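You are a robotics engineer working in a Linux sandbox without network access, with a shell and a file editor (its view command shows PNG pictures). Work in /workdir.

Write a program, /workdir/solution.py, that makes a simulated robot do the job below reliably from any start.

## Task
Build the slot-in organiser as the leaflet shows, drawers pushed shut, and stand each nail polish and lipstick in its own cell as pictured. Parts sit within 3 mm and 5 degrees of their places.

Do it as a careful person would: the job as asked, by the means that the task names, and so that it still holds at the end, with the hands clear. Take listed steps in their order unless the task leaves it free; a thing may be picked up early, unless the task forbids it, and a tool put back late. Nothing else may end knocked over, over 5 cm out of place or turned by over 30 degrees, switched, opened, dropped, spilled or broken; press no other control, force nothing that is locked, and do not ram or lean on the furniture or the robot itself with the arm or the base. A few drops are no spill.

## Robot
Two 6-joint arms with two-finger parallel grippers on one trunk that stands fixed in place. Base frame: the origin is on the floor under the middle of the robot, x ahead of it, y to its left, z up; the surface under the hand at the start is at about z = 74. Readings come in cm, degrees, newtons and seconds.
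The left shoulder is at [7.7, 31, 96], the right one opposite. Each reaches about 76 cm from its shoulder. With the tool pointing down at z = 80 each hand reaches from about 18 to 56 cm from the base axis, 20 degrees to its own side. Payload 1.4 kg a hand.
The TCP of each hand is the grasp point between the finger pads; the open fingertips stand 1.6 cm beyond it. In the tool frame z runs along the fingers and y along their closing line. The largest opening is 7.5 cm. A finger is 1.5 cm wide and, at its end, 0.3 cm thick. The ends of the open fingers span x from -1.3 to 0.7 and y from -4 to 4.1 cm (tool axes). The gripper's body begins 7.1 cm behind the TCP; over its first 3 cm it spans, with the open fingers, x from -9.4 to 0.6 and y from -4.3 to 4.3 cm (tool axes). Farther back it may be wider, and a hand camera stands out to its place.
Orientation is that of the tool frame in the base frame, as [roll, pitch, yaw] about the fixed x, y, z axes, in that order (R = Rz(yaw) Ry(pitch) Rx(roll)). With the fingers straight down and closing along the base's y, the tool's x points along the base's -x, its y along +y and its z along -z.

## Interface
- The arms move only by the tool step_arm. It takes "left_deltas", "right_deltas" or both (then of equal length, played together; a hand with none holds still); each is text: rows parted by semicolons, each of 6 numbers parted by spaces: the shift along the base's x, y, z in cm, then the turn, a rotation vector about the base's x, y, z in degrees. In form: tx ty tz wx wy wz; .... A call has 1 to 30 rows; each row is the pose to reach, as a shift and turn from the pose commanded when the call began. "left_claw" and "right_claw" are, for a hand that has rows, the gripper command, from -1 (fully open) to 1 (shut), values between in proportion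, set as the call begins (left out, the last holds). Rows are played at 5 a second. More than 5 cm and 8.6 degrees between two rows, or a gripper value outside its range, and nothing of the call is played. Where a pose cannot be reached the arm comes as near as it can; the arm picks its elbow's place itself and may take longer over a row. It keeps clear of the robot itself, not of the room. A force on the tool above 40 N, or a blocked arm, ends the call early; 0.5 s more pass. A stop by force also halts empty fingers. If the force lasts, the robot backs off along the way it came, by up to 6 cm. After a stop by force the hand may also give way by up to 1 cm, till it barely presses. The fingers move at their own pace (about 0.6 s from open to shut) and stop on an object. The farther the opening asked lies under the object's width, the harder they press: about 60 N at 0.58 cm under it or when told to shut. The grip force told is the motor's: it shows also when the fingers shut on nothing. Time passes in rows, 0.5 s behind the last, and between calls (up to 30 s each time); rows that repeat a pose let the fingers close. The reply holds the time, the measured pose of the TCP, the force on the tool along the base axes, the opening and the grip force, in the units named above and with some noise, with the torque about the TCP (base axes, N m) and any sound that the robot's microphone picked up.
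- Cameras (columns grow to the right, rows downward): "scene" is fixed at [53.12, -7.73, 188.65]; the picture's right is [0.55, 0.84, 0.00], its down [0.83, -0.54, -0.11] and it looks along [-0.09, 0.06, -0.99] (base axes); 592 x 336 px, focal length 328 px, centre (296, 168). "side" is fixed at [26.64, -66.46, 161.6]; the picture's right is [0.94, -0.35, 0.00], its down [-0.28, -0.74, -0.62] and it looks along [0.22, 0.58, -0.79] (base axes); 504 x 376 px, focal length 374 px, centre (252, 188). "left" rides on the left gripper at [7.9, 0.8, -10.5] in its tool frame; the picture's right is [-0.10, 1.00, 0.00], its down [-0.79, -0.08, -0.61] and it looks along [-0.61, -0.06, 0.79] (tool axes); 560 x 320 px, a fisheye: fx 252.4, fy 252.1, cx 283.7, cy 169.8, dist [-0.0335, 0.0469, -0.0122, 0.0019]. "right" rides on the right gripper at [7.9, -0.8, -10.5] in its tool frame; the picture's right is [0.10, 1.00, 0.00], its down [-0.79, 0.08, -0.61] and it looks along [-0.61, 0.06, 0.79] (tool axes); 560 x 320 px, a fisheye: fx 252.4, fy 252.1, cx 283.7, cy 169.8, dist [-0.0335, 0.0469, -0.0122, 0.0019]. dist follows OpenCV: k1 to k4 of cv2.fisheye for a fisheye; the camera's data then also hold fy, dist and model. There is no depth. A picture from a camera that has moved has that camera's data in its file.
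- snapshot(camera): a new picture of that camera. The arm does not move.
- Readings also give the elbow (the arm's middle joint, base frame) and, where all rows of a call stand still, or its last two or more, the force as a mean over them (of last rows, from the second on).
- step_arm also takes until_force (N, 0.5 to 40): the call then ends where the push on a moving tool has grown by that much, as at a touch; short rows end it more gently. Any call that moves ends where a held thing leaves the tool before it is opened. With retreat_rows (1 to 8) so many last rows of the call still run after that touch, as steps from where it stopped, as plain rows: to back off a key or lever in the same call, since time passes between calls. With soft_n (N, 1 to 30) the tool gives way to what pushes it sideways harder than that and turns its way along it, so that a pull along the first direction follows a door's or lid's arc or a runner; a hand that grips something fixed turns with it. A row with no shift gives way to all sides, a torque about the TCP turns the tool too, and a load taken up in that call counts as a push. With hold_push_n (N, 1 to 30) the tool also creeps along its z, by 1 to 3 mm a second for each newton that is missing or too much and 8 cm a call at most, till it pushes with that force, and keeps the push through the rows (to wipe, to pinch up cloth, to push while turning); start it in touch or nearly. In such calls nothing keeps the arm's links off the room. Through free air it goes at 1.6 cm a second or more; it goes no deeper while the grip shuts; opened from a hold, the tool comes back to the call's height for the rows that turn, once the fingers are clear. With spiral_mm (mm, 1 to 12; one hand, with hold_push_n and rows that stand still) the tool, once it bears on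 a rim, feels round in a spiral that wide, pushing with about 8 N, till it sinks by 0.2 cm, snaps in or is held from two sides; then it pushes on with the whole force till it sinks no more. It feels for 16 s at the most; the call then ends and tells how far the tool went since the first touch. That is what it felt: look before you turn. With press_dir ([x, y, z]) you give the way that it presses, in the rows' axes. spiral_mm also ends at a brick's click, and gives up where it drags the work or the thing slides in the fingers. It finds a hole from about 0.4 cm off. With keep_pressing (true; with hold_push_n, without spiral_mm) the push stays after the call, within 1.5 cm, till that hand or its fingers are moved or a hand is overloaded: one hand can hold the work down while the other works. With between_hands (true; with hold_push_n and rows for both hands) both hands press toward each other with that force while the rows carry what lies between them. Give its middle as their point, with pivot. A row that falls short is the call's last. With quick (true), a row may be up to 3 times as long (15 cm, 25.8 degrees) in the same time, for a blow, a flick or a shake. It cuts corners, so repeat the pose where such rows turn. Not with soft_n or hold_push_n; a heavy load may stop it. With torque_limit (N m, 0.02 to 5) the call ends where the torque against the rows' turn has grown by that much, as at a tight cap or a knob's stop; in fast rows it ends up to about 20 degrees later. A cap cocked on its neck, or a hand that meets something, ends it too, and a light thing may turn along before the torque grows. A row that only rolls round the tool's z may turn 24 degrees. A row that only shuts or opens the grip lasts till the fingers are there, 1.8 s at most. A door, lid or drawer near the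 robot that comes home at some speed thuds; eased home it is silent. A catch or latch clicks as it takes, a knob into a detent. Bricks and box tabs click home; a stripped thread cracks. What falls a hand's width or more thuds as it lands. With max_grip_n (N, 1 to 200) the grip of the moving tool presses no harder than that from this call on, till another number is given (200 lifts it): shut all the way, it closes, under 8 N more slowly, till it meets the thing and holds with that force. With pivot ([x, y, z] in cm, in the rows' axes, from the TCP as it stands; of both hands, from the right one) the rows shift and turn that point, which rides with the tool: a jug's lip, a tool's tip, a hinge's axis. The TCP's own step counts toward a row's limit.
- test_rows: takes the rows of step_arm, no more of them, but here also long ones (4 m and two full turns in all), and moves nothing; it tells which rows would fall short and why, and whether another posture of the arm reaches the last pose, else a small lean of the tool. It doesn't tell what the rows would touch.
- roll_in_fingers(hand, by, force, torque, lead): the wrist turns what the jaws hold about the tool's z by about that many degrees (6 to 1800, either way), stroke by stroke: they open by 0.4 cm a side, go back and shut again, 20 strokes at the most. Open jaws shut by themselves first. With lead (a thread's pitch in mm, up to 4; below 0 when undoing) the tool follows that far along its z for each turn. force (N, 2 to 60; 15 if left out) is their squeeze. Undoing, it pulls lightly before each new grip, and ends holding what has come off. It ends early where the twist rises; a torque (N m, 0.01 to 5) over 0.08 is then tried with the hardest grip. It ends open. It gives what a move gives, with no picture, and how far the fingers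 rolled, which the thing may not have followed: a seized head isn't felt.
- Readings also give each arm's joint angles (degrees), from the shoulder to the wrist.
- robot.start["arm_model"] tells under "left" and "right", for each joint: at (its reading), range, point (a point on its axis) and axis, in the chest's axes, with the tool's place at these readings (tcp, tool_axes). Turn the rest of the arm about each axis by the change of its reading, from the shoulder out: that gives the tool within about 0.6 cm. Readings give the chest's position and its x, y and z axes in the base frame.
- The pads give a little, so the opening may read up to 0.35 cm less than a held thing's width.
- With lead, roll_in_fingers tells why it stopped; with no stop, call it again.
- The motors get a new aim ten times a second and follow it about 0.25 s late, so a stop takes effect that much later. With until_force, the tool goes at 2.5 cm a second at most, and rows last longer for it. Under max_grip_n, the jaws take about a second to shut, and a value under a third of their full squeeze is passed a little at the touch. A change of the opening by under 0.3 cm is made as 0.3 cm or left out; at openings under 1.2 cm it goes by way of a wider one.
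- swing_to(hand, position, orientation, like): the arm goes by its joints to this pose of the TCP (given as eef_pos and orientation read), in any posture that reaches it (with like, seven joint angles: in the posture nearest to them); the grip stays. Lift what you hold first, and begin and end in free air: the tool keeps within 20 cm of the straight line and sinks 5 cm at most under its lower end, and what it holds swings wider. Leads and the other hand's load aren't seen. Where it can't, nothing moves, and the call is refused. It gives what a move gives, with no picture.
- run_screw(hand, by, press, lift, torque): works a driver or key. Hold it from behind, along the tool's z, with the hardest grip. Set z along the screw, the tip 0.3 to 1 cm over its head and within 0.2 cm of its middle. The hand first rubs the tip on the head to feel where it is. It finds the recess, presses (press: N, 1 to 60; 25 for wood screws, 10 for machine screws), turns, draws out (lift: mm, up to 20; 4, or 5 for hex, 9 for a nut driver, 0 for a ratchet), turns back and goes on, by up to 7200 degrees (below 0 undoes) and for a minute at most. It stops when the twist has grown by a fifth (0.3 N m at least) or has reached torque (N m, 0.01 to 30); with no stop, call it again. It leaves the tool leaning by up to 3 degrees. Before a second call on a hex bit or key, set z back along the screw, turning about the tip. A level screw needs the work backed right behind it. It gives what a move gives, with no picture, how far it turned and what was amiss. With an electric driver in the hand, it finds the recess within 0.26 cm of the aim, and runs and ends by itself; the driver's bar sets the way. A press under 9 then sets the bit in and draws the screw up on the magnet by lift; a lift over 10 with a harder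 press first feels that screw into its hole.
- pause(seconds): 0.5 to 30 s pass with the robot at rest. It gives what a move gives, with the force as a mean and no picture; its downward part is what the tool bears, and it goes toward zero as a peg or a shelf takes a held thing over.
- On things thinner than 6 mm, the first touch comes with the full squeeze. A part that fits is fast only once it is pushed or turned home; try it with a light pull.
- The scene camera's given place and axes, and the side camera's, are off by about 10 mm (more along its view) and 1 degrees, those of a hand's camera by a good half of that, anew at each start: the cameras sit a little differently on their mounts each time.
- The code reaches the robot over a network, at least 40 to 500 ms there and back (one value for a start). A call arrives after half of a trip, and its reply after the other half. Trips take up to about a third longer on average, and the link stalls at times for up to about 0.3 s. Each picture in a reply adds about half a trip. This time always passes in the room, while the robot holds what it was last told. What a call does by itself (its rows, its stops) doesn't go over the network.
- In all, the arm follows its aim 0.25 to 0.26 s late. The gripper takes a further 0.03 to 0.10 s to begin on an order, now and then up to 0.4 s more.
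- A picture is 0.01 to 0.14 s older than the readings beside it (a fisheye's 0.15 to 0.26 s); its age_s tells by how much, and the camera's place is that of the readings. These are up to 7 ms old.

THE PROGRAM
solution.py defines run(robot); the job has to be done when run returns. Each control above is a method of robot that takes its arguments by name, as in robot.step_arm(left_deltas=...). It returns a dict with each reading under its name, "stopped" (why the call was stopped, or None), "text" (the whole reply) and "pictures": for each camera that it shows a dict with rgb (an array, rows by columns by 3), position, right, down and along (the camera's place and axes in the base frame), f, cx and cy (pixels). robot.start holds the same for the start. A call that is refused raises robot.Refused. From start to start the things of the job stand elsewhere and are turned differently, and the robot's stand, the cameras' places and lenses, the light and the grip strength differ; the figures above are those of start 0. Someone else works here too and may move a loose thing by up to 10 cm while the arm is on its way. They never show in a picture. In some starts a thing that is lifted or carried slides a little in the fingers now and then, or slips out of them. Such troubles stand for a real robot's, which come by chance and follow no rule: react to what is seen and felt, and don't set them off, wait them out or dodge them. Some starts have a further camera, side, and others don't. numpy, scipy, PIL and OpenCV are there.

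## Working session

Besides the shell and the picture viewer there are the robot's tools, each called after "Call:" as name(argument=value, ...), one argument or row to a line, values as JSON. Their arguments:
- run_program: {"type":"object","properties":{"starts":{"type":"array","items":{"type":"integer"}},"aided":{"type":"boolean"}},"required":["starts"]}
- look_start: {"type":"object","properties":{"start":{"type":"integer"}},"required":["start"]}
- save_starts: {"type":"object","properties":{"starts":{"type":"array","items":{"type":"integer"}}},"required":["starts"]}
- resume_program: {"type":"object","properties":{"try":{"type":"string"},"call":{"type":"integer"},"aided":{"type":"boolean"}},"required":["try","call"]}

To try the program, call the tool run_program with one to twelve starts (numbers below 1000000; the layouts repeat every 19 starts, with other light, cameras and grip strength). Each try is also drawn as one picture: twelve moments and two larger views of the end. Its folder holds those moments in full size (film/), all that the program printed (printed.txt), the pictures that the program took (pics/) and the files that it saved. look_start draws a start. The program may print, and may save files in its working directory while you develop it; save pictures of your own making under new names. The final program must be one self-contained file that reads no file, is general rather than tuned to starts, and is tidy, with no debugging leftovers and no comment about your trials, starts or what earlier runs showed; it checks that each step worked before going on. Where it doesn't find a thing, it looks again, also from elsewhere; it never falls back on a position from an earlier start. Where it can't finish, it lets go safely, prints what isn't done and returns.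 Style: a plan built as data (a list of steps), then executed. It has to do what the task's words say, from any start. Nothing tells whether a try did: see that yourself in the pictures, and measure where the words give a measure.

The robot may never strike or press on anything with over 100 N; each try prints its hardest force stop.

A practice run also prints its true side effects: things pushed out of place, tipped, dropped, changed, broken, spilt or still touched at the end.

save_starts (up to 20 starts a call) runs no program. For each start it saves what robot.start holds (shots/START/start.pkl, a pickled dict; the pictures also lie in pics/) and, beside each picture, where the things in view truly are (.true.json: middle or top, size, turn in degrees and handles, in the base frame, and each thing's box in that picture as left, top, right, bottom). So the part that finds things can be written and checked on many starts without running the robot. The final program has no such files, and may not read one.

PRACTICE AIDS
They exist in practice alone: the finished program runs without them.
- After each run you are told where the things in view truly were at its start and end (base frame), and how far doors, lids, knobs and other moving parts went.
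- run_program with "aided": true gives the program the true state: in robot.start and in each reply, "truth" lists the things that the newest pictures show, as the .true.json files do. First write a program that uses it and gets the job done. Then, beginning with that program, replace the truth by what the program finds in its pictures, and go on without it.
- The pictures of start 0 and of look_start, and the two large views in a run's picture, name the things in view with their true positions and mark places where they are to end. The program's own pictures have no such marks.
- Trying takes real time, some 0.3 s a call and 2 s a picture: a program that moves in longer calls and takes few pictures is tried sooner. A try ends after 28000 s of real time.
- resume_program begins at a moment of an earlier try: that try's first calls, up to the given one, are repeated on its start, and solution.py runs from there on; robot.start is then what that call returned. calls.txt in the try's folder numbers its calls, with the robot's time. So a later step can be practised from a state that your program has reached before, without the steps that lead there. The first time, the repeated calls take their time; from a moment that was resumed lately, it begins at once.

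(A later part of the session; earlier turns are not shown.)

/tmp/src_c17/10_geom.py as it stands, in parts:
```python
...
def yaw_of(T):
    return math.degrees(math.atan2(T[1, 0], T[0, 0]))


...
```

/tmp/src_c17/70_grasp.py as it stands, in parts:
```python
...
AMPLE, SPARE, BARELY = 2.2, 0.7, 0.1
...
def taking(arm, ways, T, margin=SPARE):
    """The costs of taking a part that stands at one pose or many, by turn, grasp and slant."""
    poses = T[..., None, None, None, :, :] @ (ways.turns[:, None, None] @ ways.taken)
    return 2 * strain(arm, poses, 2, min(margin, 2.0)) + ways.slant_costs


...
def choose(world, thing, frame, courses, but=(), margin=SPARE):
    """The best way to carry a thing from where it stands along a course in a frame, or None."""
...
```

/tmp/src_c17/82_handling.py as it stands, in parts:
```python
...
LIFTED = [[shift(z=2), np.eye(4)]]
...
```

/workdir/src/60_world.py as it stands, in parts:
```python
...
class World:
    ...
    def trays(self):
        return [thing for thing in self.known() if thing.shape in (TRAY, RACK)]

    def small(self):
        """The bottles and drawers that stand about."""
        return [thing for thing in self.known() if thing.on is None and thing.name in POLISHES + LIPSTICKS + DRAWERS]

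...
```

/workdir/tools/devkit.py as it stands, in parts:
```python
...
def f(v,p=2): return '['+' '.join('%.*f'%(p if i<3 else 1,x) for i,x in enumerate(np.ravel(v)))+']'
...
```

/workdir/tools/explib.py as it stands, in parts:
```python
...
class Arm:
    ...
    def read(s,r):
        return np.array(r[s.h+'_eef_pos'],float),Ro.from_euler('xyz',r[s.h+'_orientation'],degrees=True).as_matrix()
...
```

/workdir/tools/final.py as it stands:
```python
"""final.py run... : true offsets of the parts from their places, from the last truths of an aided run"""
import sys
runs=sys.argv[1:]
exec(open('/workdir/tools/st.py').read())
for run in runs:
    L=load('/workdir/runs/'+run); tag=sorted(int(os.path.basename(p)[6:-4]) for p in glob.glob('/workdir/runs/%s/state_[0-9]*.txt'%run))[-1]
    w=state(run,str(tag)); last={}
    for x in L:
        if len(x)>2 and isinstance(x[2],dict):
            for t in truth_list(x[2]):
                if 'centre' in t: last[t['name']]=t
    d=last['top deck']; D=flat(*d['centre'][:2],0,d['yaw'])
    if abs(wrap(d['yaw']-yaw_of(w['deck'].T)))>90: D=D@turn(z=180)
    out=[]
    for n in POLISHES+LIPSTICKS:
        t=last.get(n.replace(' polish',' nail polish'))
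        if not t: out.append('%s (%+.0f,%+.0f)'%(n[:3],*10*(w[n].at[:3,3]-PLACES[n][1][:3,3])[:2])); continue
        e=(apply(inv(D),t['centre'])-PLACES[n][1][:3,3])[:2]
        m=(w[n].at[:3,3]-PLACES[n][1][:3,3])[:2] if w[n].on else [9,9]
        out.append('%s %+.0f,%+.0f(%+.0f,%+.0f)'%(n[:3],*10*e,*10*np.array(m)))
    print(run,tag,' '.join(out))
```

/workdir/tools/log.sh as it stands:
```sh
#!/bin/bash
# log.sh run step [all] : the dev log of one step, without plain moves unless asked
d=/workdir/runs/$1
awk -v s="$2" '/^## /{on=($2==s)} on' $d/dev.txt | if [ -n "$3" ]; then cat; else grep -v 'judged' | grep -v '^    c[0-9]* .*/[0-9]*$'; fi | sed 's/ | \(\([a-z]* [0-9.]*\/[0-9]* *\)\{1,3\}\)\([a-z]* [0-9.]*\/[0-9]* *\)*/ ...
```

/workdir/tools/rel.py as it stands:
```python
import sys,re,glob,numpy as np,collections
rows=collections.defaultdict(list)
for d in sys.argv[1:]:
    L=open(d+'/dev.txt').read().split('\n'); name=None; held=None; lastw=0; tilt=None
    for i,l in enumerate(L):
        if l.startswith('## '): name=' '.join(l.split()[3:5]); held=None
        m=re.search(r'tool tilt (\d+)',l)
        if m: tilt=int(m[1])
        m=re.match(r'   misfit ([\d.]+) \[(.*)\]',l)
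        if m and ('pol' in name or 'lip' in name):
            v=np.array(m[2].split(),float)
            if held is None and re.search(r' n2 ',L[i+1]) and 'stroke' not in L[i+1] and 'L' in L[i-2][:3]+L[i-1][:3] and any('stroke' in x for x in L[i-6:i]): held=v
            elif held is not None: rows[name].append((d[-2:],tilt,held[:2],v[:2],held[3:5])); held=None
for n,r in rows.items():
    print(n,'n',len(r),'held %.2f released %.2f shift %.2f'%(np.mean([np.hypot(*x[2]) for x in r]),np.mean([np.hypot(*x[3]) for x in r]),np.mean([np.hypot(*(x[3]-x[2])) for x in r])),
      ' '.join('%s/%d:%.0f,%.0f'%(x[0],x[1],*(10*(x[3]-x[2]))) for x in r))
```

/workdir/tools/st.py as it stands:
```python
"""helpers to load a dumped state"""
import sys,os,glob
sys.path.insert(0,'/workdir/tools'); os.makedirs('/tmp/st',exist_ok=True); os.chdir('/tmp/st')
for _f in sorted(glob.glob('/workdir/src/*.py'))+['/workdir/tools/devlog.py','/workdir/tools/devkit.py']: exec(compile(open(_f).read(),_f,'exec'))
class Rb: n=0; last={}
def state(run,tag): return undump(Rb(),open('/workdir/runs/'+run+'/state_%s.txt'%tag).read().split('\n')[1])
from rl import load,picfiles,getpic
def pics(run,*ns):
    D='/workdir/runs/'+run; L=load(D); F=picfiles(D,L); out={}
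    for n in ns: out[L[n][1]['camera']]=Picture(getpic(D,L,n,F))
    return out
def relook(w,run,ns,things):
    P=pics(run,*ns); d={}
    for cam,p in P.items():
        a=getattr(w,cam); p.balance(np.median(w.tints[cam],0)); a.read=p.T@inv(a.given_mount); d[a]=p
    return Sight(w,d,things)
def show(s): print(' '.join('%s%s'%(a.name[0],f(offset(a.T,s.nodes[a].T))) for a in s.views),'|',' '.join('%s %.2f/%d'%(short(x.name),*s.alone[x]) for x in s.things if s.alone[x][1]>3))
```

Call:
run_program(
  starts=[77,78,79,80,81,82,83,84,85,86,87,88],
  aided=true,
)

```text
start 77: the program ran to its end; ended at 1322 s after 673 calls; force stops 0; side effects: none; picture: runs/044_start77/film.png
truly, at the start (base frame, cm): organiser base middle [45.2, -2.8, 75.0], turned -19.0 degrees; back panel middle [58.7, 21.5, 77.5], turned -90.0 degrees; side panel middle [54.3, 27.8, 77.5], turned -90.0 degrees; side panel middle [54.3, 15.2, 77.5], turned -90.0 degrees; small drawer middle [41.2, -38.2, 76.7], turned 90.0 degrees; small drawer middle [41.5, -48.1, 76.7], turned -92.0 degrees; top deck middle [54.5, -42.6, 76.2], turned -92.0 degrees; long divider middle [49.9, 21.5, 76.0], turned -90.0 degrees; short divider middle [45.7, 27.5, 76.0], turned -90.0 degrees; short divider middle [45.7, 15.5, 76.0], turned -90.0 degrees; short divider middle [41.5, 21.5, 76.0], turned -90.0 degrees; teal nail polish middle [33.0, -44.6, 78.5], turned -92.0 degrees; yellow nail polish middle [33.4, -21.8, 78.0], turned 62.0 degrees; blue nail polish middle [32.8, -50.4, 78.5], turned -92.0 degrees; green nail polish middle [33.3, -38.8, 78.5], turned -92.0 degrees; red lipstick middle [38.4, 32.8, 78.2], turned 89.0 degrees
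truly, at the end (base frame, cm): organiser base middle [39.2, -6.6, 75.0], turned -106.0 degrees; back panel middle [42.7, -7.6, 77.8], turned -106.0 degrees; side panel middle [41.7, 1.9, 77.8], turned -16.0 degrees; side panel middle [36.8, -15.2, 77.8], turned -16.0 degrees; small drawer middle [36.4, -10.4, 77.8], turned -106.0 degrees; small drawer middle [38.9, -1.9, 77.8], turned -106.0 degrees; top deck middle [39.1, -6.5, 81.9], turned -106.0 degrees; long divider middle [39.1, -6.5, 82.7], turned 74.0 degrees; short divider middle [40.3, -2.3, 82.7], turned -16.0 degrees; short divider middle [37.9, -10.8, 82.7], turned -16.0 degrees; short divider middle [39.1, -6.5, 82.7], turned -16.0 degrees; teal nail polish middle [43.2, -0.7, 85.2], turned 27.0 degrees; yellow nail polish middle [41.8, -5.0, 85.2], turned 31.0 degrees; blue nail polish middle [40.5, -9.1, 85.2], turned 50.0 degrees; green nail polish middle [39.4, -13.3, 85.2], turned 146.0 degrees; red lipstick middle [39.2, 0.2, 84.9], turned 72.0 degrees
F 22 c573 the pink lipstick did not go home
done to 99

start 78: the program ran to its end; ended at 1298 s after 707 calls; force stops 0; side effects: none; picture: runs/044_start78/film.png
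truly, at the start (base frame, cm): organiser base middle [58.3, -0.3, 75.0], turned -169.0 degrees; back panel middle [68.7, 29.4, 77.5], turned -92.0 degrees; side panel middle [64.6, 35.9, 77.5], turned -92.0 degrees; side panel middle [64.0, 23.3, 77.5], turned -92.0 degrees; small drawer middle [54.9, -23.4, 76.7], turned -90.0 degrees; small drawer middle [54.9, -35.4, 76.7], turned -90.0 degrees; top deck middle [67.7, -29.3, 76.2], turned -90.0 degrees; long divider middle [59.9, 29.8, 76.0], turned -92.0 degrees; short divider middle [56.0, 36.0, 76.0], turned -92.0 degrees; short divider middle [55.5, 24.0, 76.0], turned -92.0 degrees; short divider middle [51.5, 30.1, 76.0], turned -92.0 degrees; teal nail polish middle [46.3, -32.3, 78.5], turned -90.0 degrees; yellow nail polish middle [46.3, -20.7, 78.5], turned -90.0 degrees; blue nail polish middle [41.4, -42.1, 78.0], turned 54.0 degrees; green nail polish middle [41.1, -28.2, 78.0], turned 155.0 degrees; red lipstick middle [54.1, 44.4, 77.7], turned 72.0 degrees
truly, at the end (base frame, cm): organiser base middle [41.6, 2.0, 75.0], turned -94.0 degrees; back panel middle [45.3, 1.7, 77.8], turned 86.0 degrees; side panel middle [42.3, 10.9, 77.8], turned -4.0 degrees; side panel middle [41.2, -6.9, 77.8], turned -4.0 degrees; small drawer middle [39.8, -2.3, 77.8], turned -94.0 degrees; small drawer middle [40.3, 6.5, 77.8], turned -94.0 degrees; top deck middle [41.7, 2.0, 81.9], turned -94.0 degrees; long divider middle [41.6, 2.0, 82.7], turned 86.0 degrees; short divider middle [41.9, 6.4, 82.7], turned 177.0 degrees; short divider middle [41.4, -2.4, 82.7], turned -3.0 degrees; short divider middle [41.6, 2.0, 82.7], turned 176.0 degrees; teal nail polish middle [44.1, 8.6, 85.2], turned -17.0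 degrees; yellow nail polish middle [44.0, 4.3, 85.2], turned -48.0 degrees; blue nail polish middle [43.6, -0.2, 85.2], turned 128.0 degrees; green nail polish middle [43.3, -4.6, 85.2], turned -117.0 degrees; red lipstick middle [40.0, 8.7, 84.9], turned 39.0 degrees
F 24 c681 the orange lipstick did not go home
done to 99

start 79: the program ran to its end; ended at 1332 s after 656 calls; force stops 0; side effects: none; picture: runs/044_start79/film.png
truly, at the start (base frame, cm): organiser base middle [50.3, -9.8, 75.0], turned -174.0 degrees; back panel middle [58.7, 21.5, 77.5], turned -90.0 degrees; side panel middle [54.3, 27.8, 77.5], turned -90.0 degrees; side panel middle [54.3, 15.2, 77.5], turned -90.0 degrees; small drawer middle [43.4, -37.1, 76.7], turned -94.0 degrees; small drawer middle [42.6, -49.1, 76.7], turned -94.0 degrees; top deck middle [55.7, -43.9, 76.2], turned -94.0 degrees; long divider middle [49.9, 21.5, 76.0], turned -90.0 degrees; short divider middle [45.7, 27.5, 76.0], turned -90.0 degrees; short divider middle [45.7, 15.5, 76.0], turned -90.0 degrees; short divider middle [41.5, 21.5, 76.0], turned -90.0 degrees; teal nail polish middle [29.1, -27.4, 78.0], turned 18.0 degrees; yellow nail polish middle [35.0, -33.8, 78.5], turned -94.0 degrees; blue nail polish middle [32.4, -47.1, 78.5], turned 71.0 degrees; green nail polish middle [34.6, -39.6, 78.5], turned -94.0 degrees; red lipstick middle [63.9, 29.0, 77.7], turned 162.0 degrees
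truly, at the end (base frame, cm): organiser base middle [38.4, -5.8, 75.0], turned -107.0 degrees; back panel middle [41.9, -6.9, 77.8], turned -107.0 degrees; side panel middle [41.1, 2.7, 77.8], turned -17.0 degrees; side panel middle [35.8, -14.4, 77.8], turned -17.0 degrees; small drawer middle [38.2, -1.1, 77.8], turned -107.0 degrees; small drawer middle [35.6, -9.6, 77.8], turned -107.0 degrees; top deck middle [38.4, -5.8, 81.9], turned -107.0 degrees; long divider middle [38.4, -5.8, 82.7], turned 73.0 degrees; short divider middle [39.7, -1.6, 82.7], turned -17.0 degrees; short divider middle [37.1, -10.0, 82.7], turned -17.0 degrees; short divider middle [38.4, -5.8, 82.7], turned -17.0 degrees; teal nail polish middle [42.3, -0.2, 85.2], turned 121.0 degrees; yellow nail polish middle [41.1, -4.2, 85.2], turned -96.0 degrees; blue nail polish middle [39.7, -8.4, 85.2], turned -141.0 degrees; green nail polish middle [38.4, -12.6, 85.2], turned -65.0 degrees; red lipstick middle [38.1, 1.2, 84.9], turned 116.0 degrees
F 6 c114 the right side did not slip in
F 17 c378 the right arm could not go on
F 23 c586 the purple lipstick does not sit in its place
done to 99

start 80: the program ran to its end; ended at 1348 s after 705 calls; force stops 0; side effects: none; picture: runs/044_start80/film.png
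truly, at the start (base frame, cm): organiser base middle [61.0, -3.2, 75.0], turned -118.0 degrees; back panel middle [68.7, 26.5, 77.5], turned -90.0 degrees; side panel middle [64.3, 32.8, 77.5], turned -90.0 degrees; side panel middle [64.3, 20.2, 77.5], turned -90.0 degrees; small drawer middle [42.3, -15.7, 76.2], turned -175.0 degrees; small drawer middle [54.8, -42.1, 76.7], turned -90.0 degrees; top deck middle [67.6, -36.1, 76.2], turned -90.0 degrees; long divider middle [59.9, 26.5, 76.0], turned -90.0 degrees; short divider middle [55.7, 32.5, 76.0], turned -90.0 degrees; short divider middle [55.7, 20.5, 76.0], turned -90.0 degrees; short divider middle [51.5, 26.5, 76.0], turned -90.0 degrees; teal nail polish middle [59.3, -50.9, 78.0], turned -52.0 degrees; yellow nail polish middle [46.2, -27.4, 78.5], turned -90.0 degrees; blue nail polish middle [39.0, -29.4, 78.0], turned -100.0 degrees; green nail polish middle [52.2, -34.1, 78.5], turned -20.0 degrees; red lipstick middle [48.7, 29.8, 78.2], turned 93.0 degrees
truly, at the end (base frame, cm): organiser base middle [42.9, -0.4, 75.0], turned -89.0 degrees; back panel middle [46.7, -0.3, 77.8], turned -89.0 degrees; side panel middle [42.9, 8.5, 77.8], turned 1.0 degrees; side panel middle [43.2, -9.3, 77.8], turned 1.0 degrees; small drawer middle [41.3, 3.9, 77.8], turned -89.0 degrees; small drawer middle [41.5, -4.9, 77.8], turned -89.0 degrees; top deck middle [43.0, -0.4, 81.9], turned -89.0 degrees; long divider middle [43.0, -0.3, 82.7], turned -89.0 degrees; short divider middle [42.9, 4.1, 82.7], turned -179.0 degrees; short divider middle [43.1, -4.8, 82.7], turned 1.0 degrees; short divider middle [43.0, -0.4, 82.7], turned -179.0 degrees; teal nail polish middle [45.0, 6.2, 85.2],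 turned 9.0 degrees; yellow nail polish middle [45.2, 1.9, 85.2], turned -44.0 degrees; blue nail polish middle [45.1, -2.5, 85.2], turned 6.0 degrees; green nail polish middle [45.2, -6.6, 85.2], turned -19.0 degrees; red lipstick middle [40.7, 6.0, 84.9], turned 110.0 degrees
done to 99

start 81: the program ran to its end; ended at 172 s after 63 calls; force stops 0; side effects: none; picture: runs/044_start81/film.png
truly, at the start (base frame, cm): organiser base middle [52.6, -8.7, 75.0], turned 80.0 degrees; back panel middle [63.7, 26.5, 77.5], turned -90.0 degrees; side panel middle [59.3, 32.8, 77.5], turned -90.0 degrees; side panel middle [59.3, 20.2, 77.5], turned -90.0 degrees; small drawer middle [49.2, -33.0, 76.7], turned -93.0 degrees; small drawer middle [49.2, -44.5, 76.7], turned 8.0 degrees; top deck middle [61.6, -39.7, 76.2], turned -93.0 degrees; long divider middle [54.9, 26.5, 76.0], turned -90.0 degrees; short divider middle [50.7, 32.5, 76.0], turned -90.0 degrees; short divider middle [50.7, 20.5, 76.0], turned -90.0 degrees; short divider middle [46.5, 26.5, 76.0], turned -90.0 degrees; teal nail polish middle [35.5, -29.2, 78.0], turned 152.0 degrees; yellow nail polish middle [40.7, -29.8, 78.5], turned -93.0 degrees; blue nail polish middle [40.0, -48.8, 78.5], turned -153.0 degrees; green nail polish middle [40.4, -35.6, 78.5], turned -93.0 degrees; red lipstick middle [37.9, 31.9, 78.2], turned -134.0 degrees
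truly, at the end (base frame, cm): organiser base middle [39.6, -0.1, 75.0], turned -88.0 degrees; back panel middle [63.7, 26.5, 77.5], turned -90.0 degrees; side panel middle [59.3, 32.8, 77.5], turned -90.0 degrees; side panel middle [59.3, 20.2, 77.5], turned -90.0 degrees; small drawer middle [49.2, -33.0, 76.7], turned -93.0 degrees; small drawer middle [49.2, -44.5, 76.7], turned 8.0 degrees; top deck middle [61.6, -39.7, 76.2], turned -93.0 degrees; long divider middle [54.9, 26.5, 76.0], turned -90.0 degrees; short divider middle [50.7, 32.5, 76.0], turned -90.0 degrees; short divider middle [50.7, 20.5, 76.0], turned -90.0 degrees; short divider middle [46.5, 26.5, 76.0], turned -90.0 degrees; teal nail polish middle [35.5, -29.2, 78.0], turned 152.0 degrees; yellow nail polish middle [40.7, -29.8, 78.5], turned -93.0 degrees; blue nail polish middle [40.0, -48.8, 78.5], turned -153.0 degrees; green nail polish middle [40.4, -35.6, 78.5], turned -93.0 degrees; red lipstick middle [37.9, 31.9, 78.2], turned -134.0 degrees
F 2 c19 the base is not where it was
F 3 c59 no free place for the purple lipstick
F 3 c60 no free place for the purple lipstick
F 3 c61 no free place for the purple lipstick
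F 3 c63 no free place for the purple lipstick
F 3 c63 no free place for the purple lipstick
F 3 c63 no free place for the purple lipstick
F 3 c63 no free place for the purple lipstick
F 3 c63 no free place for the purple lipstick
GAVE UP 3 no free place for the purple lipstick

start 82: the program ran to its end; ended at 1749 s after 795 calls; force stops 0; side effects: none; picture: runs/044_start82/film.png
truly, at the start (base frame, cm): organiser base middle [59.4, -4.1, 75.0], turned 103.0 degrees; back panel middle [68.7, 26.5, 77.5], turned -90.0 degrees; side panel middle [64.3, 32.8, 77.5], turned -90.0 degrees; side panel middle [64.3, 20.2, 77.5], turned -90.0 degrees; small drawer middle [43.4, -11.6, 76.2], turned -46.0 degrees; small drawer middle [50.9, -44.7, 76.7], turned -99.0 degrees; top deck middle [64.5, -40.9, 76.2], turned -99.0 degrees; long divider middle [59.9, 26.5, 76.0], turned -90.0 degrees; short divider middle [55.7, 32.5, 76.0], turned -90.0 degrees; short divider middle [55.7, 20.5, 76.0], turned -90.0 degrees; short divider middle [51.5, 26.5, 76.0], turned -90.0 degrees; teal nail polish middle [47.9, -37.1, 78.5], turned -103.0 degrees; yellow nail polish middle [53.8, -32.7, 78.5], turned -177.0 degrees; blue nail polish middle [42.3, -44.0, 78.5], turned -84.0 degrees; green nail polish middle [42.6, -35.5, 78.5], turned 24.0 degrees; red lipstick middle [52.9, 18.7, 78.2], turned 174.0 degrees
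truly, at the end (base frame, cm): organiser base middle [41.9, -0.3, 75.0], turned -90.0 degrees; back panel middle [45.6, -0.2, 77.8], turned -90.0 degrees; side panel middle [42.0, 8.6, 77.8], turned 0.0 degrees; side panel middle [42.1, -9.2, 77.8], turned 0.0 degrees; small drawer middle [40.4, -4.7, 77.8], turned -90.0 degrees; small drawer middle [40.3, 4.1, 77.8], turned -90.0 degrees; top deck middle [41.9, -0.2, 81.9], turned -90.0 degrees; long divider middle [41.9, -0.2, 82.7], turned -90.0 degrees; short divider middle [41.9, 4.2, 82.7], turned -180.0 degrees; short divider middle [42.0, -4.6, 82.7], turned 1.0 degrees; short divider middle [41.9, -0.2, 82.7], turned 0.0 degrees; teal nail polish middle [44.1, 6.5, 85.2], turned -42.0 degrees; yellow nail polish middle [44.2, 2.0, 85.2], turned -102.0 degrees; blue nail polish middle [44.1, -2.5, 85.2], turned -53.0 degrees; green nail polish middle [44.0, -6.9, 85.2], turned -126.0 degrees; red lipstick middle [39.8, 6.4, 84.9], turned -127.0 degrees
F 8 c277 the first drawer did not slip in
F 23 c717 the purple lipstick does not sit in its place
done to 99

start 83: the program ran to its end; ended at 1433 s after 717 calls; force stops 0; side effects: none; picture: runs/044_start83/film.png
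truly, at the start (base frame, cm): organiser base middle [51.5, -13.1, 75.0], turned -31.0 degrees; back panel middle [68.6, 15.6, 77.5], turned -91.0 degrees; side panel middle [64.4, 22.0, 77.5], turned -91.0 degrees; side panel middle [64.0, 9.4, 77.5], turned -91.0 degrees; small drawer middle [54.0, -42.5, 76.7], turned -92.0 degrees; small drawer middle [53.6, -54.5, 76.7], turned -92.0 degrees; top deck middle [66.6, -48.9, 76.2], turned -92.0 degrees; long divider middle [59.8, 15.8, 76.0], turned -91.0 degrees; short divider middle [55.7, 21.9, 76.0], turned -91.0 degrees; short divider middle [55.4, 9.9, 76.0], turned -91.0 degrees; short divider middle [51.4, 16.1, 76.0], turned -91.0 degrees; teal nail polish middle [44.8, -53.6, 78.5], turned -95.0 degrees; yellow nail polish middle [42.5, -29.5, 78.0], turned 44.0 degrees; blue nail polish middle [39.9, -45.4, 78.0], turned -90.0 degrees; green nail polish middle [45.3, -45.4, 78.5], turned -92.0 degrees; red lipstick middle [52.4, 25.6, 78.2], turned 171.0 degrees
truly, at the end (base frame, cm): organiser base middle [47.5, -11.6, 75.0], turned -137.0 degrees; back panel middle [50.1, -14.3, 77.8], turned -137.0 degrees; side panel middle [54.1, -5.6, 77.8], turned -47.0 degrees; side panel middle [41.1, -17.8, 77.8], turned -47.0 degrees; small drawer middle [43.3, -13.5, 77.8], turned -137.0 degrees; small drawer middle [49.7, -7.5, 77.8], turned -137.0 degrees; top deck middle [47.5, -11.6, 81.9], turned -136.0 degrees; long divider middle [47.5, -11.7, 82.7], turned -136.0 degrees; short divider middle [50.7, -8.6, 82.7], turned -46.0 degrees; short divider middle [44.4, -14.7, 82.7], turned 134.0 degrees; short divider middle [47.5, -11.6, 82.7], turned 134.0 degrees; teal nail polish middle [54.0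, -8.7, 85.2], turned -67.0 degrees; yellow nail polish middle [50.7, -11.6, 85.2], turned 43.0 degrees; blue nail polish middle [47.4, -14.5, 85.2], turned -47.0 degrees; green nail polish middle [44.2, -17.6, 85.2], turned -32.0 degrees; red lipstick middle [50.7, -5.8, 84.9], turned 169.0 degrees
F 21 c598 the red lipstick did not go home
done to 99

start 84: the program ran to its end; ended at 1404 s after 687 calls; force stops 0; side effects: none; picture: runs/044_start84/film.png
truly, at the start (base frame, cm): organiser base middle [43.1, -15.1, 75.0], turned 147.0 degrees; back panel middle [59.8, 20.1, 77.5], turned -92.0 degrees; side panel middle [55.6, 26.6, 77.5], turned -92.0 degrees; side panel middle [55.2, 14.0, 77.5], turned -92.0 degrees; small drawer middle [42.7, -35.5, 76.7], turned -90.0 degrees; small drawer middle [42.7, -47.5, 76.7], turned -90.0 degrees; top deck middle [55.5, -41.5, 76.2], turned -90.0 degrees; long divider middle [51.0, 20.4, 76.0], turned -92.0 degrees; short divider middle [47.0, 26.5, 76.0], turned -92.0 degrees; short divider middle [46.6, 14.5, 76.0], turned -92.0 degrees; short divider middle [42.6, 20.7, 76.0], turned -92.0 degrees; teal nail polish middle [33.4, -56.4, 78.0], turned 123.0 degrees; yellow nail polish middle [32.6, -30.8, 78.5], turned -78.0 degrees; blue nail polish middle [34.1, -50.2, 78.5], turned -90.0 degrees; green nail polish middle [28.6, -36.7, 78.0], turned -161.0 degrees; red lipstick middle [36.5, 23.8, 78.2], turned -92.0 degrees
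truly, at the end (base frame, cm): organiser base middle [39.6, -7.9, 75.0], turned -109.0 degrees; back panel middle [43.1, -9.0, 77.8], turned -109.0 degrees; side panel middle [42.6, 0.6, 77.8], turned -19.0 degrees; side panel middle [36.8, -16.3, 77.8], turned -19.0 degrees; small drawer middle [39.5, -3.2, 77.8], turned -109.0 degrees; small drawer middle [36.7, -11.5, 77.8], turned -109.0 degrees; top deck middle [39.6, -7.8, 81.9], turned -109.0 degrees; long divider middle [39.6, -7.8, 82.7], turned 71.0 degrees; short divider middle [41.0, -3.6, 82.7], turned 161.0 degrees; short divider middle [38.2, -12.0, 82.7], turned -19.0 degrees; short divider middle [39.6, -7.8, 82.7], turned -18.0 degrees; teal nail polish middle [43.8, -2.3, 85.2], turned -121.0 degrees; yellow nail polish middle [42.3, -6.4, 85.2], turned -66.0 degrees; blue nail polish middle [41.0, -10.5, 85.2], turned 44.0 degrees; green nail polish middle [39.5, -14.6, 85.2], turned -148.0 degrees; red lipstick middle [40.0, -1.0, 84.9], turned -156.0 degrees
F 6 c116 the right side did not slip in
F 23 c618 the purple lipstick does not sit in its place
done to 99

start 85: the program ran to its end; ended at 1618 s after 789 calls; force stops 0; side effects: none; picture: runs/044_start85/film.png
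truly, at the start (base frame, cm): organiser base middle [54.6, -2.6, 75.0], turned -101.0 degrees; back panel middle [63.7, 31.5, 77.5], turned -90.0 degrees; side panel middle [59.3, 37.8, 77.5], turned -90.0 degrees; side panel middle [59.3, 25.2, 77.5], turned -90.0 degrees; small drawer middle [37.9, -1.5, 76.2], turned -121.0 degrees; small drawer middle [48.9, -39.3, 76.7], turned -89.0 degrees; top deck middle [61.6, -33.1, 76.2], turned -89.0 degrees; long divider middle [54.9, 31.5, 76.0], turned -90.0 degrees; short divider middle [50.7, 37.5, 76.0], turned -90.0 degrees; short divider middle [50.7, 25.5, 76.0], turned -90.0 degrees; short divider middle [46.5, 31.5, 76.0], turned -90.0 degrees; teal nail polish middle [34.9, -31.7, 78.0], turned 80.0 degrees; yellow nail polish middle [47.7, -27.8, 78.5], turned 107.0 degrees; blue nail polish middle [39.7, -38.9, 78.5], turned -77.0 degrees; green nail polish middle [40.2, -30.5, 78.5], turned -89.0 degrees; red lipstick middle [38.4, 31.7, 78.2], turned 92.0 degrees
truly, at the end (base frame, cm): organiser base middle [41.4, 2.9, 75.0], turned -91.0 degrees; back panel middle [45.1, 2.9, 77.8], turned -91.0 degrees; side panel middle [41.6, 11.8, 77.8], turned -1.0 degrees; side panel middle [41.4, -6.0, 77.8], turned -1.0 degrees; small drawer middle [39.8, -1.4, 77.8], turned -91.0 degrees; small drawer middle [39.9, 7.4, 77.8], turned -91.0 degrees; top deck middle [41.4, 3.0, 81.9], turned -90.0 degrees; long divider middle [41.4, 3.0, 82.7], turned 90.0 degrees; short divider middle [41.4, 7.4, 82.7], turned 180.0 degrees; short divider middle [41.4, -1.4, 82.7], turned 0.0 degrees; short divider middle [41.4, 3.0, 82.7], turned 180.0 degrees; teal nail polish middle [43.7, 9.6, 85.2], turned 79.0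 degrees; yellow nail polish middle [43.5, 5.3, 85.2], turned 167.0 degrees; blue nail polish middle [43.5, 0.9, 85.2], turned 57.0 degrees; green nail polish middle [43.4, -3.3, 85.2], turned 31.0 degrees; red lipstick middle [39.1, 9.4, 84.9], turned 31.0 degrees
F 21 c623 the red lipstick did not go home
done to 99

start 86: the program ran to its end; ended at 1540 s after 831 calls; force stops 0; side effects: none; picture: runs/044_start86/film.png
truly, at the start (base frame, cm): organiser base middle [50.3, -4.4, 75.0], turned -7.0 degrees; back panel middle [68.7, 31.5, 77.5], turned -90.0 degrees; side panel middle [64.3, 37.8, 77.5], turned -90.0 degrees; side panel middle [64.3, 25.2, 77.5], turned -90.0 degrees; small drawer middle [53.7, -28.0, 76.7], turned -92.0 degrees; small drawer middle [53.4, -40.0, 76.7], turned -92.0 degrees; top deck middle [66.4, -34.3, 76.2], turned -92.0 degrees; long divider middle [59.9, 31.5, 76.0], turned -90.0 degrees; short divider middle [55.7, 37.5, 76.0], turned -90.0 degrees; short divider middle [55.7, 25.5, 76.0], turned -90.0 degrees; short divider middle [51.5, 31.5, 76.0], turned -90.0 degrees; teal nail polish middle [44.9, -36.6, 78.5], turned -92.0 degrees; yellow nail polish middle [45.2, -25.0, 78.5], turned -92.0 degrees; blue nail polish middle [44.7, -42.4, 78.5], turned -92.0 degrees; green nail polish middle [45.0, -30.8, 78.5], turned -92.0 degrees; red lipstick middle [44.3, 28.3, 78.2], turned 106.0 degrees
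truly, at the end (base frame, cm): organiser base middle [41.9, 4.1, 75.0], turned -90.0 degrees; back panel middle [45.6, 4.2, 77.8], turned -90.0 degrees; side panel middle [41.9, 13.1, 77.8], turned 0.0 degrees; side panel middle [42.0, -4.7, 77.8], turned 0.0 degrees; small drawer middle [40.3, 8.5, 77.8], turned -90.0 degrees; small drawer middle [40.3, -0.3, 77.8], turned -90.0 degrees; top deck middle [41.9, 4.2, 81.9], turned -89.0 degrees; long divider middle [41.9, 4.2, 82.7], turned -89.0 degrees; short divider middle [41.9, 8.6, 82.7], turned 1.0 degrees; short divider middle [41.9, -0.2, 82.7], turned 1.0 degrees; short divider middle [41.9, 4.2, 82.7], turned -179.0 degrees; teal nail polish middle [43.9, 10.7, 85.2], turned -47.0 degrees; yellow nail polish middle [44.1, 6.5, 85.2], turned 30.0 degrees; blue nail polish middle [44.1, 2.1, 85.2], turned -16.0 degrees; green nail polish middle [43.9, -2.2, 85.2], turned -16.0 degrees; red lipstick middle [39.8, 10.6, 84.9], turned -177.0 degrees
F 17 c429 the teal polish does not sit in its place
F 22 c641 the pink lipstick does not sit in its place
F 22 c680 the pink lipstick did not go home
F 23 c756 the purple lipstick does not sit in its place
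done to 99

start 87: the program ran to its end; ended at 1417 s after 675 calls; force stops 0; side effects: none; picture: runs/044_start87/film.png
truly, at the start (base frame, cm): organiser base middle [51.5, -19.9, 75.0], turned -94.0 degrees; back panel middle [58.7, 11.5, 77.5], turned -90.0 degrees; side panel middle [54.3, 17.8, 77.5], turned -90.0 degrees; side panel middle [54.3, 5.2, 77.5], turned -90.0 degrees; small drawer middle [33.1, -23.2, 76.2], turned 30.0 degrees; small drawer middle [42.4, -55.1, 76.7], turned 87.0 degrees; top deck middle [56.1, -51.2, 76.2], turned -101.0 degrees; long divider middle [49.9, 11.5, 76.0], turned -90.0 degrees; short divider middle [45.7, 17.5, 76.0], turned -90.0 degrees; short divider middle [45.7, 5.5, 76.0], turned -90.0 degrees; short divider middle [41.5, 11.5, 76.0], turned -90.0 degrees; teal nail polish middle [41.8, -65.7, 78.0], turned 57.0 degrees; yellow nail polish middle [36.8, -38.6, 78.5], turned -101.0 degrees; blue nail polish middle [41.0, -46.5, 78.5], turned 64.0 degrees; green nail polish middle [34.9, -46.4, 78.5], turned 66.0 degrees; red lipstick middle [35.4, 22.9, 78.2], turned -91.0 degrees
truly, at the end (base frame, cm): organiser base middle [39.6, -16.3, 75.0], turned -138.0 degrees; back panel middle [42.1, -19.1, 77.8], turned -138.0 degrees; side panel middle [46.3, -10.4, 77.8], turned -48.0 degrees; side panel middle [33.1, -22.4, 77.8], turned -48.0 degrees; small drawer middle [41.9, -12.2, 77.8], turned -138.0 degrees; small drawer middle [35.3, -18.1, 77.8], turned -139.0 degrees; top deck middle [39.6, -16.4, 81.9], turned -138.0 degrees; long divider middle [39.6, -16.4, 82.7], turned -138.0 degrees; short divider middle [42.9, -13.5, 82.7], turned 132.0 degrees;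 short divider middle [36.4, -19.4, 82.7], turned 132.0 degrees; short divider middle [39.6, -16.4, 82.7], turned 132.0 degrees; teal nail polish middle [46.0, -13.5, 85.2], turned 130.0 degrees; yellow nail polish middle [42.6, -16.3, 85.2], turned -103.0 degrees; blue nail polish middle [39.5, -19.3, 85.2], turned 17.0 degrees; green nail polish middle [36.1, -22.5, 85.2], turned -56.0 degrees; red lipstick middle [43.2, -10.6, 84.9], turned -63.0 degrees
done to 99

start 88: the program ran to its end; ended at 1463 s after 711 calls; force stops 0; side effects: none; picture: runs/044_start88/film.png
truly, at the start (base frame, cm): organiser base middle [59.9, 2.2, 75.0], turned -108.0 degrees; back panel middle [71.2, 30.9, 77.5], turned -91.0 degrees; side panel middle [66.9, 37.2, 77.5], turned -91.0 degrees; side panel middle [66.7, 24.6, 77.5], turned -91.0 degrees; small drawer middle [42.4, -8.6, 76.2], turned -95.0 degrees; small drawer middle [52.8, -37.9, 76.7], turned -88.0 degrees; top deck middle [65.4, -31.5, 76.2], turned -88.0 degrees; long divider middle [62.4, 31.0, 76.0], turned -91.0 degrees; short divider middle [58.2, 37.0, 76.0], turned -91.0 degrees; short divider middle [58.1, 25.0, 76.0], turned -91.0 degrees; short divider middle [54.0, 31.1, 76.0], turned -91.0 degrees; teal nail polish middle [49.9, -30.3, 78.5], turned 164.0 degrees; yellow nail polish middle [43.8, -23.4, 78.5], turned -88.0 degrees; blue nail polish middle [44.3, -40.8, 78.5], turned -88.0 degrees; green nail polish middle [55.0, -29.5, 78.5], turned -172.0 degrees; red lipstick middle [54.9, 39.5, 78.2], turned 22.0 degrees
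truly, at the end (base frame, cm): organiser base middle [41.7, 1.3, 75.0], turned -91.0 degrees; back panel middle [45.4, 1.3, 77.8], turned 89.0 degrees; side panel middle [41.9, 10.2, 77.8], turned -1.0 degrees; side panel middle [41.6, -7.6, 77.8], turned -1.0 degrees; small drawer middle [40.0, -3.1, 77.8], turned -91.0 degrees; small drawer middle [40.2, 5.8, 77.8], turned -91.0 degrees; top deck middle [41.7, 1.4, 81.9], turned -91.0 degrees; long divider middle [41.7, 1.4, 82.7], turned 89.0 degrees; short divider middle [41.7, 5.8, 82.7], turned -1.0 degrees; short divider middle [41.6, -3.0, 82.7], turned -1.0 degrees; short divider middle [41.7, 1.3, 82.7], turned -1.0 degrees; teal nail polish middle [43.9, 8.0, 85.2], turned -152.0 degrees; yellow nail polish middle [43.8, 3.7, 85.2], turned 16.0 degrees; blue nail polish middle [43.6, -0.7, 85.2], turned 0.0 degrees; green nail polish middle [43.6, -5.2, 85.2], turned 7.0 degrees; red lipstick middle [39.6, 7.7, 84.9], turned -25.0 degrees
done to 99
```

```bash
cd /workdir; python3 tools/rel.py runs/044_start*; python3 tools/final.py 044_start{77,78,79,80,82,83,84,85,86,87,88} | cut -c1-220; bash tools/log.sh 044_start81 3 all | head -30 | cut -c1-170
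```

```text
teal polish n 12 held 0.09 released 0.15 shift 0.11 77/15:1,-1 78/30:0,-0 79/15:1,-1 80/30:1,0 82/25:2,-1 83/25:1,-1 84/15:1,-0 85/30:1,-0 86/35:2,-0 86/10:0,0 87/15:1,0 88/25:1,-1
yellow polish n 11 held 0.09 released 0.12 shift 0.11 77/10:0,0 78/25:1,-0 79/10:1,-0 80/25:-0,-1 82/20:1,-1 83/20:1,0 84/10:0,0 85/25:1,0 86/30:1,-1 87/10:1,-0 88/25:2,-1
blue polish n 11 held 0.08 released 0.10 shift 0.11 77/10:1,0 78/15:1,0 79/10:1,-0 80/20:1,-0 82/10:-0,0 83/15:1,-1 84/10:1,-0 85/15:1,-0 86/25:2,0 87/5:-0,1 88/15:1,1
green polish n 11 held 0.11 released 0.13 shift 0.08 77/5:-0,0 78/15:1,0 79/5:-1,0 80/15:0,1 82/5:-0,0 83/10:1,0 84/5:-0,0 85/15:1,1 86/20:2,1 87/0:0,0 88/5:-1,0
red lipstick n 11 held 0.09 released 0.16 shift 0.11 77/10:1,0 78/10:-1,0 79/30:-1,-0 80/10:-2,-2 82/10:-1,1 83/35:1,-1 84/15:1,-1 85/5:0,0 86/10:-1,-1 87/30:-0,0 88/5:1,0
pink lipstick n 12 held 0.15 released 0.17 shift 0.06 77/10:-0,0 78/5:0,0 79/15:-2,-0 80/10:1,0 82/10:-0,0 83/35:0,0 84/15:-1,0 85/5:-0,0 86/5:-1,0 86/5:0,0 87/5:0,-0 88/5:0,0
purple lipstick n 15 held 0.11 released 0.20 shift 0.14 77/20:-1,1 78/10:-0,0 79/15:2,1 79/5:-0,0 80/15:1,0 82/15:-2,-0 82/10:-1,-1 83/35:-2,0 84/20:-2,1 84/5:0,-0 85/5:-0,0 86/0:6,0 86/5:0,0 87/0:0,0 88/10:-0,0
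orange lipstick n 11 held 0.13 released 0.15 shift 0.09 77/20:-1,1 78/15:-1,0 79/25:-1,0 80/25:1,0 82/20:-0,-1 83/5:-1,-0 84/0:0,0 85/15:1,0 86/10:-0,-0 87/0:1,-0 88/20:-1,0
044_start77 26 tea -2,+3(-1,+2) yel +0,+1(+0,-0) blu -1,+0(-1,-1) gre -1,+1(-1,-0) red +1,+3(+0,+2) pin (-1,+1) pur (-2,-1) ora (-1,-2)
044_start78 26 tea -2,-1(-1,-0) yel -3,+1(-2,+1) blu -1,-0(-1,+0) gre -1,+0(-1,-0) red -0,-1(-0,-1) pin (+1,+1) pur (+0,+0) ora (-1,+1)
044_start79 26 tea +1,+0(+0,+1) yel -1,+1(-0,+1) blu -1,-0(-1,-1) gre -0,-1(-0,-1) red -1,-3(-1,-2) pin (+0,-1) pur (-1,-0) ora (-1,-1)
044_start80 26 tea -0,+1(+1,+1) yel -1,+2(-0,+1) blu -1,+0(-1,+0) gre -3,+0(-2,-1) red +1,-1(+1,-2) pin (-2,+0) pur (+0,-2) ora (-1,-1)
044_start82 26 tea -1,+2(-1,+1) yel +0,+3(+1,+2) blu +1,+2(+1,+1) gre +2,+1(+1,-0) red -1,-1(+0,-1) pin (-1,-0) pur (+1,-2) ora (-1,-0)
044_start83 26 tea -1,+4(-1,+2) yel -1,+2(-1,+1) blu -1,-0(-1,-1) gre -0,-0(-0,-1) red +2,+1(+2,+0) pin (-2,-1) pur (+2,-2) ora (+1,-1)
044_start84 26 tea -0,+1(-0,+1) yel -0,+0(+0,+1) blu -1,+2(-1,+1) gre -1,+1(-1,-1) red -0,+2(-1,+2) pin (-1,-1) pur (+1,-0) ora (-1,-0)
044_start85 26 tea -0,+3(-1,+2) yel -1,+1(-0,-0) blu -1,+1(-1,+1) gre -2,-0(-2,-1) red +1,-2(+0,-2) pin (-0,-2) pur (+0,-1) ora (-0,-2)
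044_start86 26 tea +1,+1(+1,+0) yel -1,+2(-0,+1) blu -1,+1(-1,+1) gre -1,-2(-1,-1) red +1,+1(+1,+0) pin (+0,-0) pur (+0,-1) ora (-2,+0)
044_start87 26 tea -1,+1(-0,+1) yel -1,-1(-0,-1) blu -2,+0(-1,-0) gre +1,+1(+1,+1) red -0,+1(-0,+0) pin (+1,+1) pur (-0,+0) ora (+1,+0)
044_start88 26 tea -1,+0(-0,+0) yel -1,+0(-2,+0) blu -1,-1(-2,-0) gre +0,-0(-0,-1) red +3,-2(+2,-1) pin (-0,-1) pur (+1,-0) ora (+1,-2)
## 3 draw_near rack 0
FAILED no free place for the purple lipstick
== f3_0 call 59 cpu 39
## 3 draw_near rack 1
  L60 0.1s l[0.01 0.01 0.01 0.1 -0.0 -0.0] | bas 1.00/229
     truth bas err[0.87 0.24 0.00] yaw -88.9/-88 tilt 0.0/0
FAILED no free place for the purple lipstick
== f3_1 call 60 cpu 42
## 3 draw_near rack 2
  L61 0.1s l[0.00 0.00 0.01 0.0 -0.0 -0.0] | bas 1.00/229
     truth bas err[0.87 0.24 0.00] yaw -89.0/-88 tilt 0.0/0
FAILED no free place for the purple lipstick
== f3_2 call 61 cpu 44
## 3 draw_near rack 3
  L62 0.1s l[-0.00 -0.00 -0.00 0.0 0.0 -0.0] | bas 1.00/228
     truth bas err[0.87 0.24 0.00] yaw -89.0/-88 tilt 0.0/0
    c63 t172 l n26 at[20.9 42.4 103.2] off[-0.00 -0.10 0.11 0.1 -0.3 -0.5] F[1 1 0] w2.42/0
FAILED no free place for the purple lipstick
== f3_3 call 63 cpu 47
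## 3 draw_near rack 4
FAILED no free place for the purple lipstick
== f3_4 call 63 cpu 49
## 3 draw_near rack 5
FAILED no free place for the purple lipstick
== f3_5 call 63 cpu 51
## 3 draw_near rack 6
FAILED no free place for the purple lipstick
== f3_6 call 63 cpu 54
## 3 draw_near rack 7
FAILED no free place for the purple lipstick
```

View /workdir/runs/044_start81/film.png

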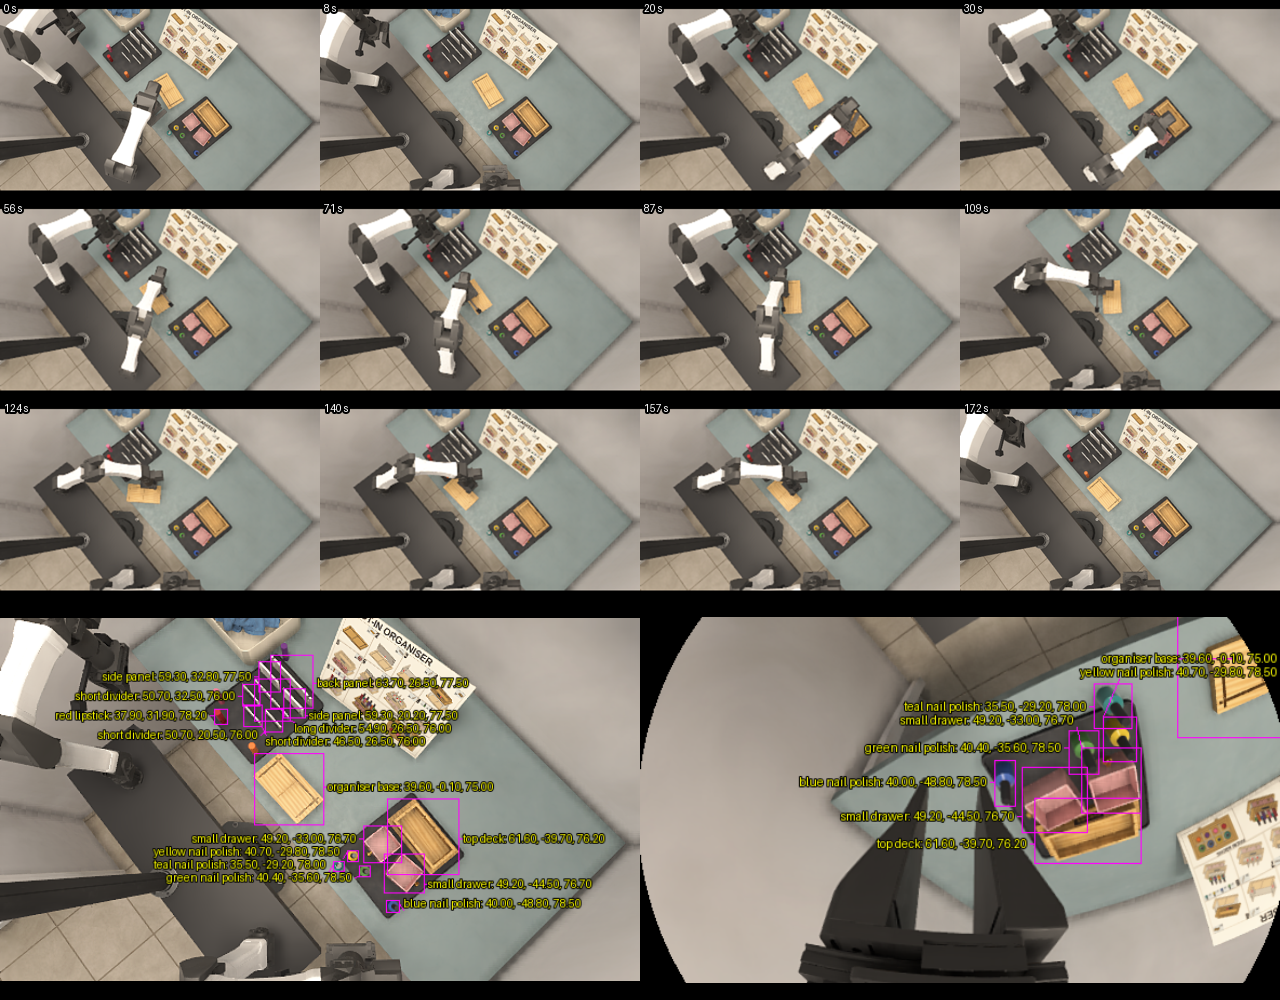

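```bash
cd /workdir; cat > /tmp/d.py <<'E'
exec(open('/workdir/tools/st.py').read())
w=state('044_start81','3')
for x in w.small()+w.trays()+[w['base']]: print(x.name,f(x.centre,1),'%.0f'%yaw_of(x.T))
for x in w.fixtures: print('fx',f(x.centre,1),x.shape.hull.round(1).tolist())
print('near',f(w.rack_near[:3,3],1))
p=w['purple lipstick']
for a in w.arms: print(a.name,'take',np.min(taking(a,p.ways,p.T)),np.min(taking(a,p.ways,p.T,BARELY)))
print(choose(w,p,p.T,LIFTED))
E
python3 /tmp/d.py; sed -n 110,178p src/70_grasp.py; bash tools/log.sh 044_start81 0 | grep -i "pur" | cut -c1-150 | head
```

```text
first drawer [49.3 -33.1 76.7] -91
second drawer [49.5 -44.6 76.7] 10
teal polish [35.5 -29.3 78.0] -0
yellow polish [40.6 -29.8 78.5] 0
blue polish [40.0 -49.0 78.5] -0
green polish [40.5 -35.6 78.5] 0
red lipstick [37.8 32.8 78.2] 0
pink lipstick [41.8 38.7 78.2] -0
purple lipstick [69.5 37.4 77.7] 0
orange lipstick [39.1 16.6 78.2] -0
rack [52.0 26.9 74.6] -90
tray [52.9 -39.2 74.5] 87
base [40.5 0.1 75.0] -89
fx [82.5 5.9 79.5] [[71.5, -17.5, 0.0], [96.5, 33.5, 11.0]]
fx [69.0 52.9 79.5] [[57.5, 42.5, 0.0], [83.5, 67.5, 11.0]]
near [44.7 27.1 74.0]
left take 0.8980745753530903 0.5444765409663728
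right take inf inf
None
    frames, held = frames[..., None, None, :, :], ways.turns[:, None] @ ways.held
    costs = [np.max([strain(arm, frames @ (at @ held), 0, margin) for at in course], 0) for course in courses]
    return 4 * np.min(costs, 0)


def shyness(thing, grips):
    """A cost for grips that are like those with which a thing was missed."""
    return sum(5 * ramp(np.einsum("...ij,ij->...", grips[..., :3, :3], grip[:3, :3]), 2.85, 3) for grip in thing.missed)


def crowding(world, costs, poses, opening, but):
    """Adds to finite costs for a hand that comes close to other things; infinite where it touches them."""
    costs, finite = costs.copy(), np.isfinite(costs)
    if finite.any():
        balls = hand_balls(opening)
        fingers, bulk = (world.room(poses[finite], balls[(balls[:, 3] > 1.5) == big], but) for big in (False, True))
        gap = np.minimum(fingers, bulk)
        costs[finite] += np.where(gap > 0.1, 0.8 / np.maximum(gap, 0.1) + 5 * ramp(bulk, 1.8, 0), np.inf)
    return costs


def cheapest(arm, ways, take, give):
    """The hold with the least sum of the costs of taking and giving."""
    total = take.min((0, 2)) + give.min(0) + ways.costs
    index = np.argmin(total)
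    turned, slant = np.unravel_index(np.argmin(take[:, index]), take[:, index].shape)
    return Hold(total[index], arm, ways, index, ways.turns[turned], slant, ways.turns[np.argmin(give[:, index])])


def few_cheapest(arm, ways, take, give, count):
    """So many holds that are unlike each other."""
    for _ in range(count):
        hold = cheapest(arm, ways, take, give)
        take[:, max(0, hold.index - 2):hold.index + 3] = np.inf
        yield hold


def ranked(holds):
    return sorted((hold for hold in holds if np.isfinite(hold.cost)), key=lambda hold: hold.cost)


def choose(world, thing, frame, courses, but=(), margin=SPARE):
    """The best way to carry a thing from where it stands along a course in a frame, or None."""
    ways, holds, but = GRASPS[thing.shape], [], [thing, *but]
    grips = ways.turns[:, None, None] @ ways.taken
    for arm in world.arms:
        take = taking(arm, ways, thing.T, margin) + shyness(thing, grips)
        give = giving(arm, ways, frame, courses, margin)
        rough = take.min((0, 2)) + give.min(0) + ways.costs
        idle = np.argsort(rough)[min(40, np.isfinite(rough).sum()):]
        take[:, idle], give[:, idle] = np.inf, np.inf
        for back in (0, 4):
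            take = crowding(world, take, thing.T @ grips @ shift(z=-back), ways.opening, but)
        for at in (courses[0][0], courses[0][-1]):
            give = crowding(world, give, frame @ at @ ways.turns[:, None] @ ways.held, ways.width + 1.2, but)
        holds.append(cheapest(arm, ways, take, give))
    return next(iter(ranked(holds)), None)


def rescues(world, thing, T, but=()):
    """Ways to take up a thing that lies at a pose, the best first. The fingertips may end on what it lies on."""
    holds = []
    for arm, ways in itertools.product(world.arms, [GRASPS[thing.shape]] + RESCUES[thing.shape]):
        grips = ways.turns[:, None, None] @ ways.taken
        take = taking(arm, ways, T, 2 * BARELY) + shyness(thing, grips) + 4 * (1 + (T @ grips)[..., 2, 2])
        for back in (0.35, 3, 6):
            take = crowding(world, take, T @ grips @ shift(z=-back), ways.opening, [thing, *but])
        holds += few_cheapest(arm, ways, take, np.zeros((1, len(ways.costs))), 5)
    return ranked(holds)
  find purple lipstick 1.86 [70.9 39.5 74.0] yaw 0 tilt 0
```

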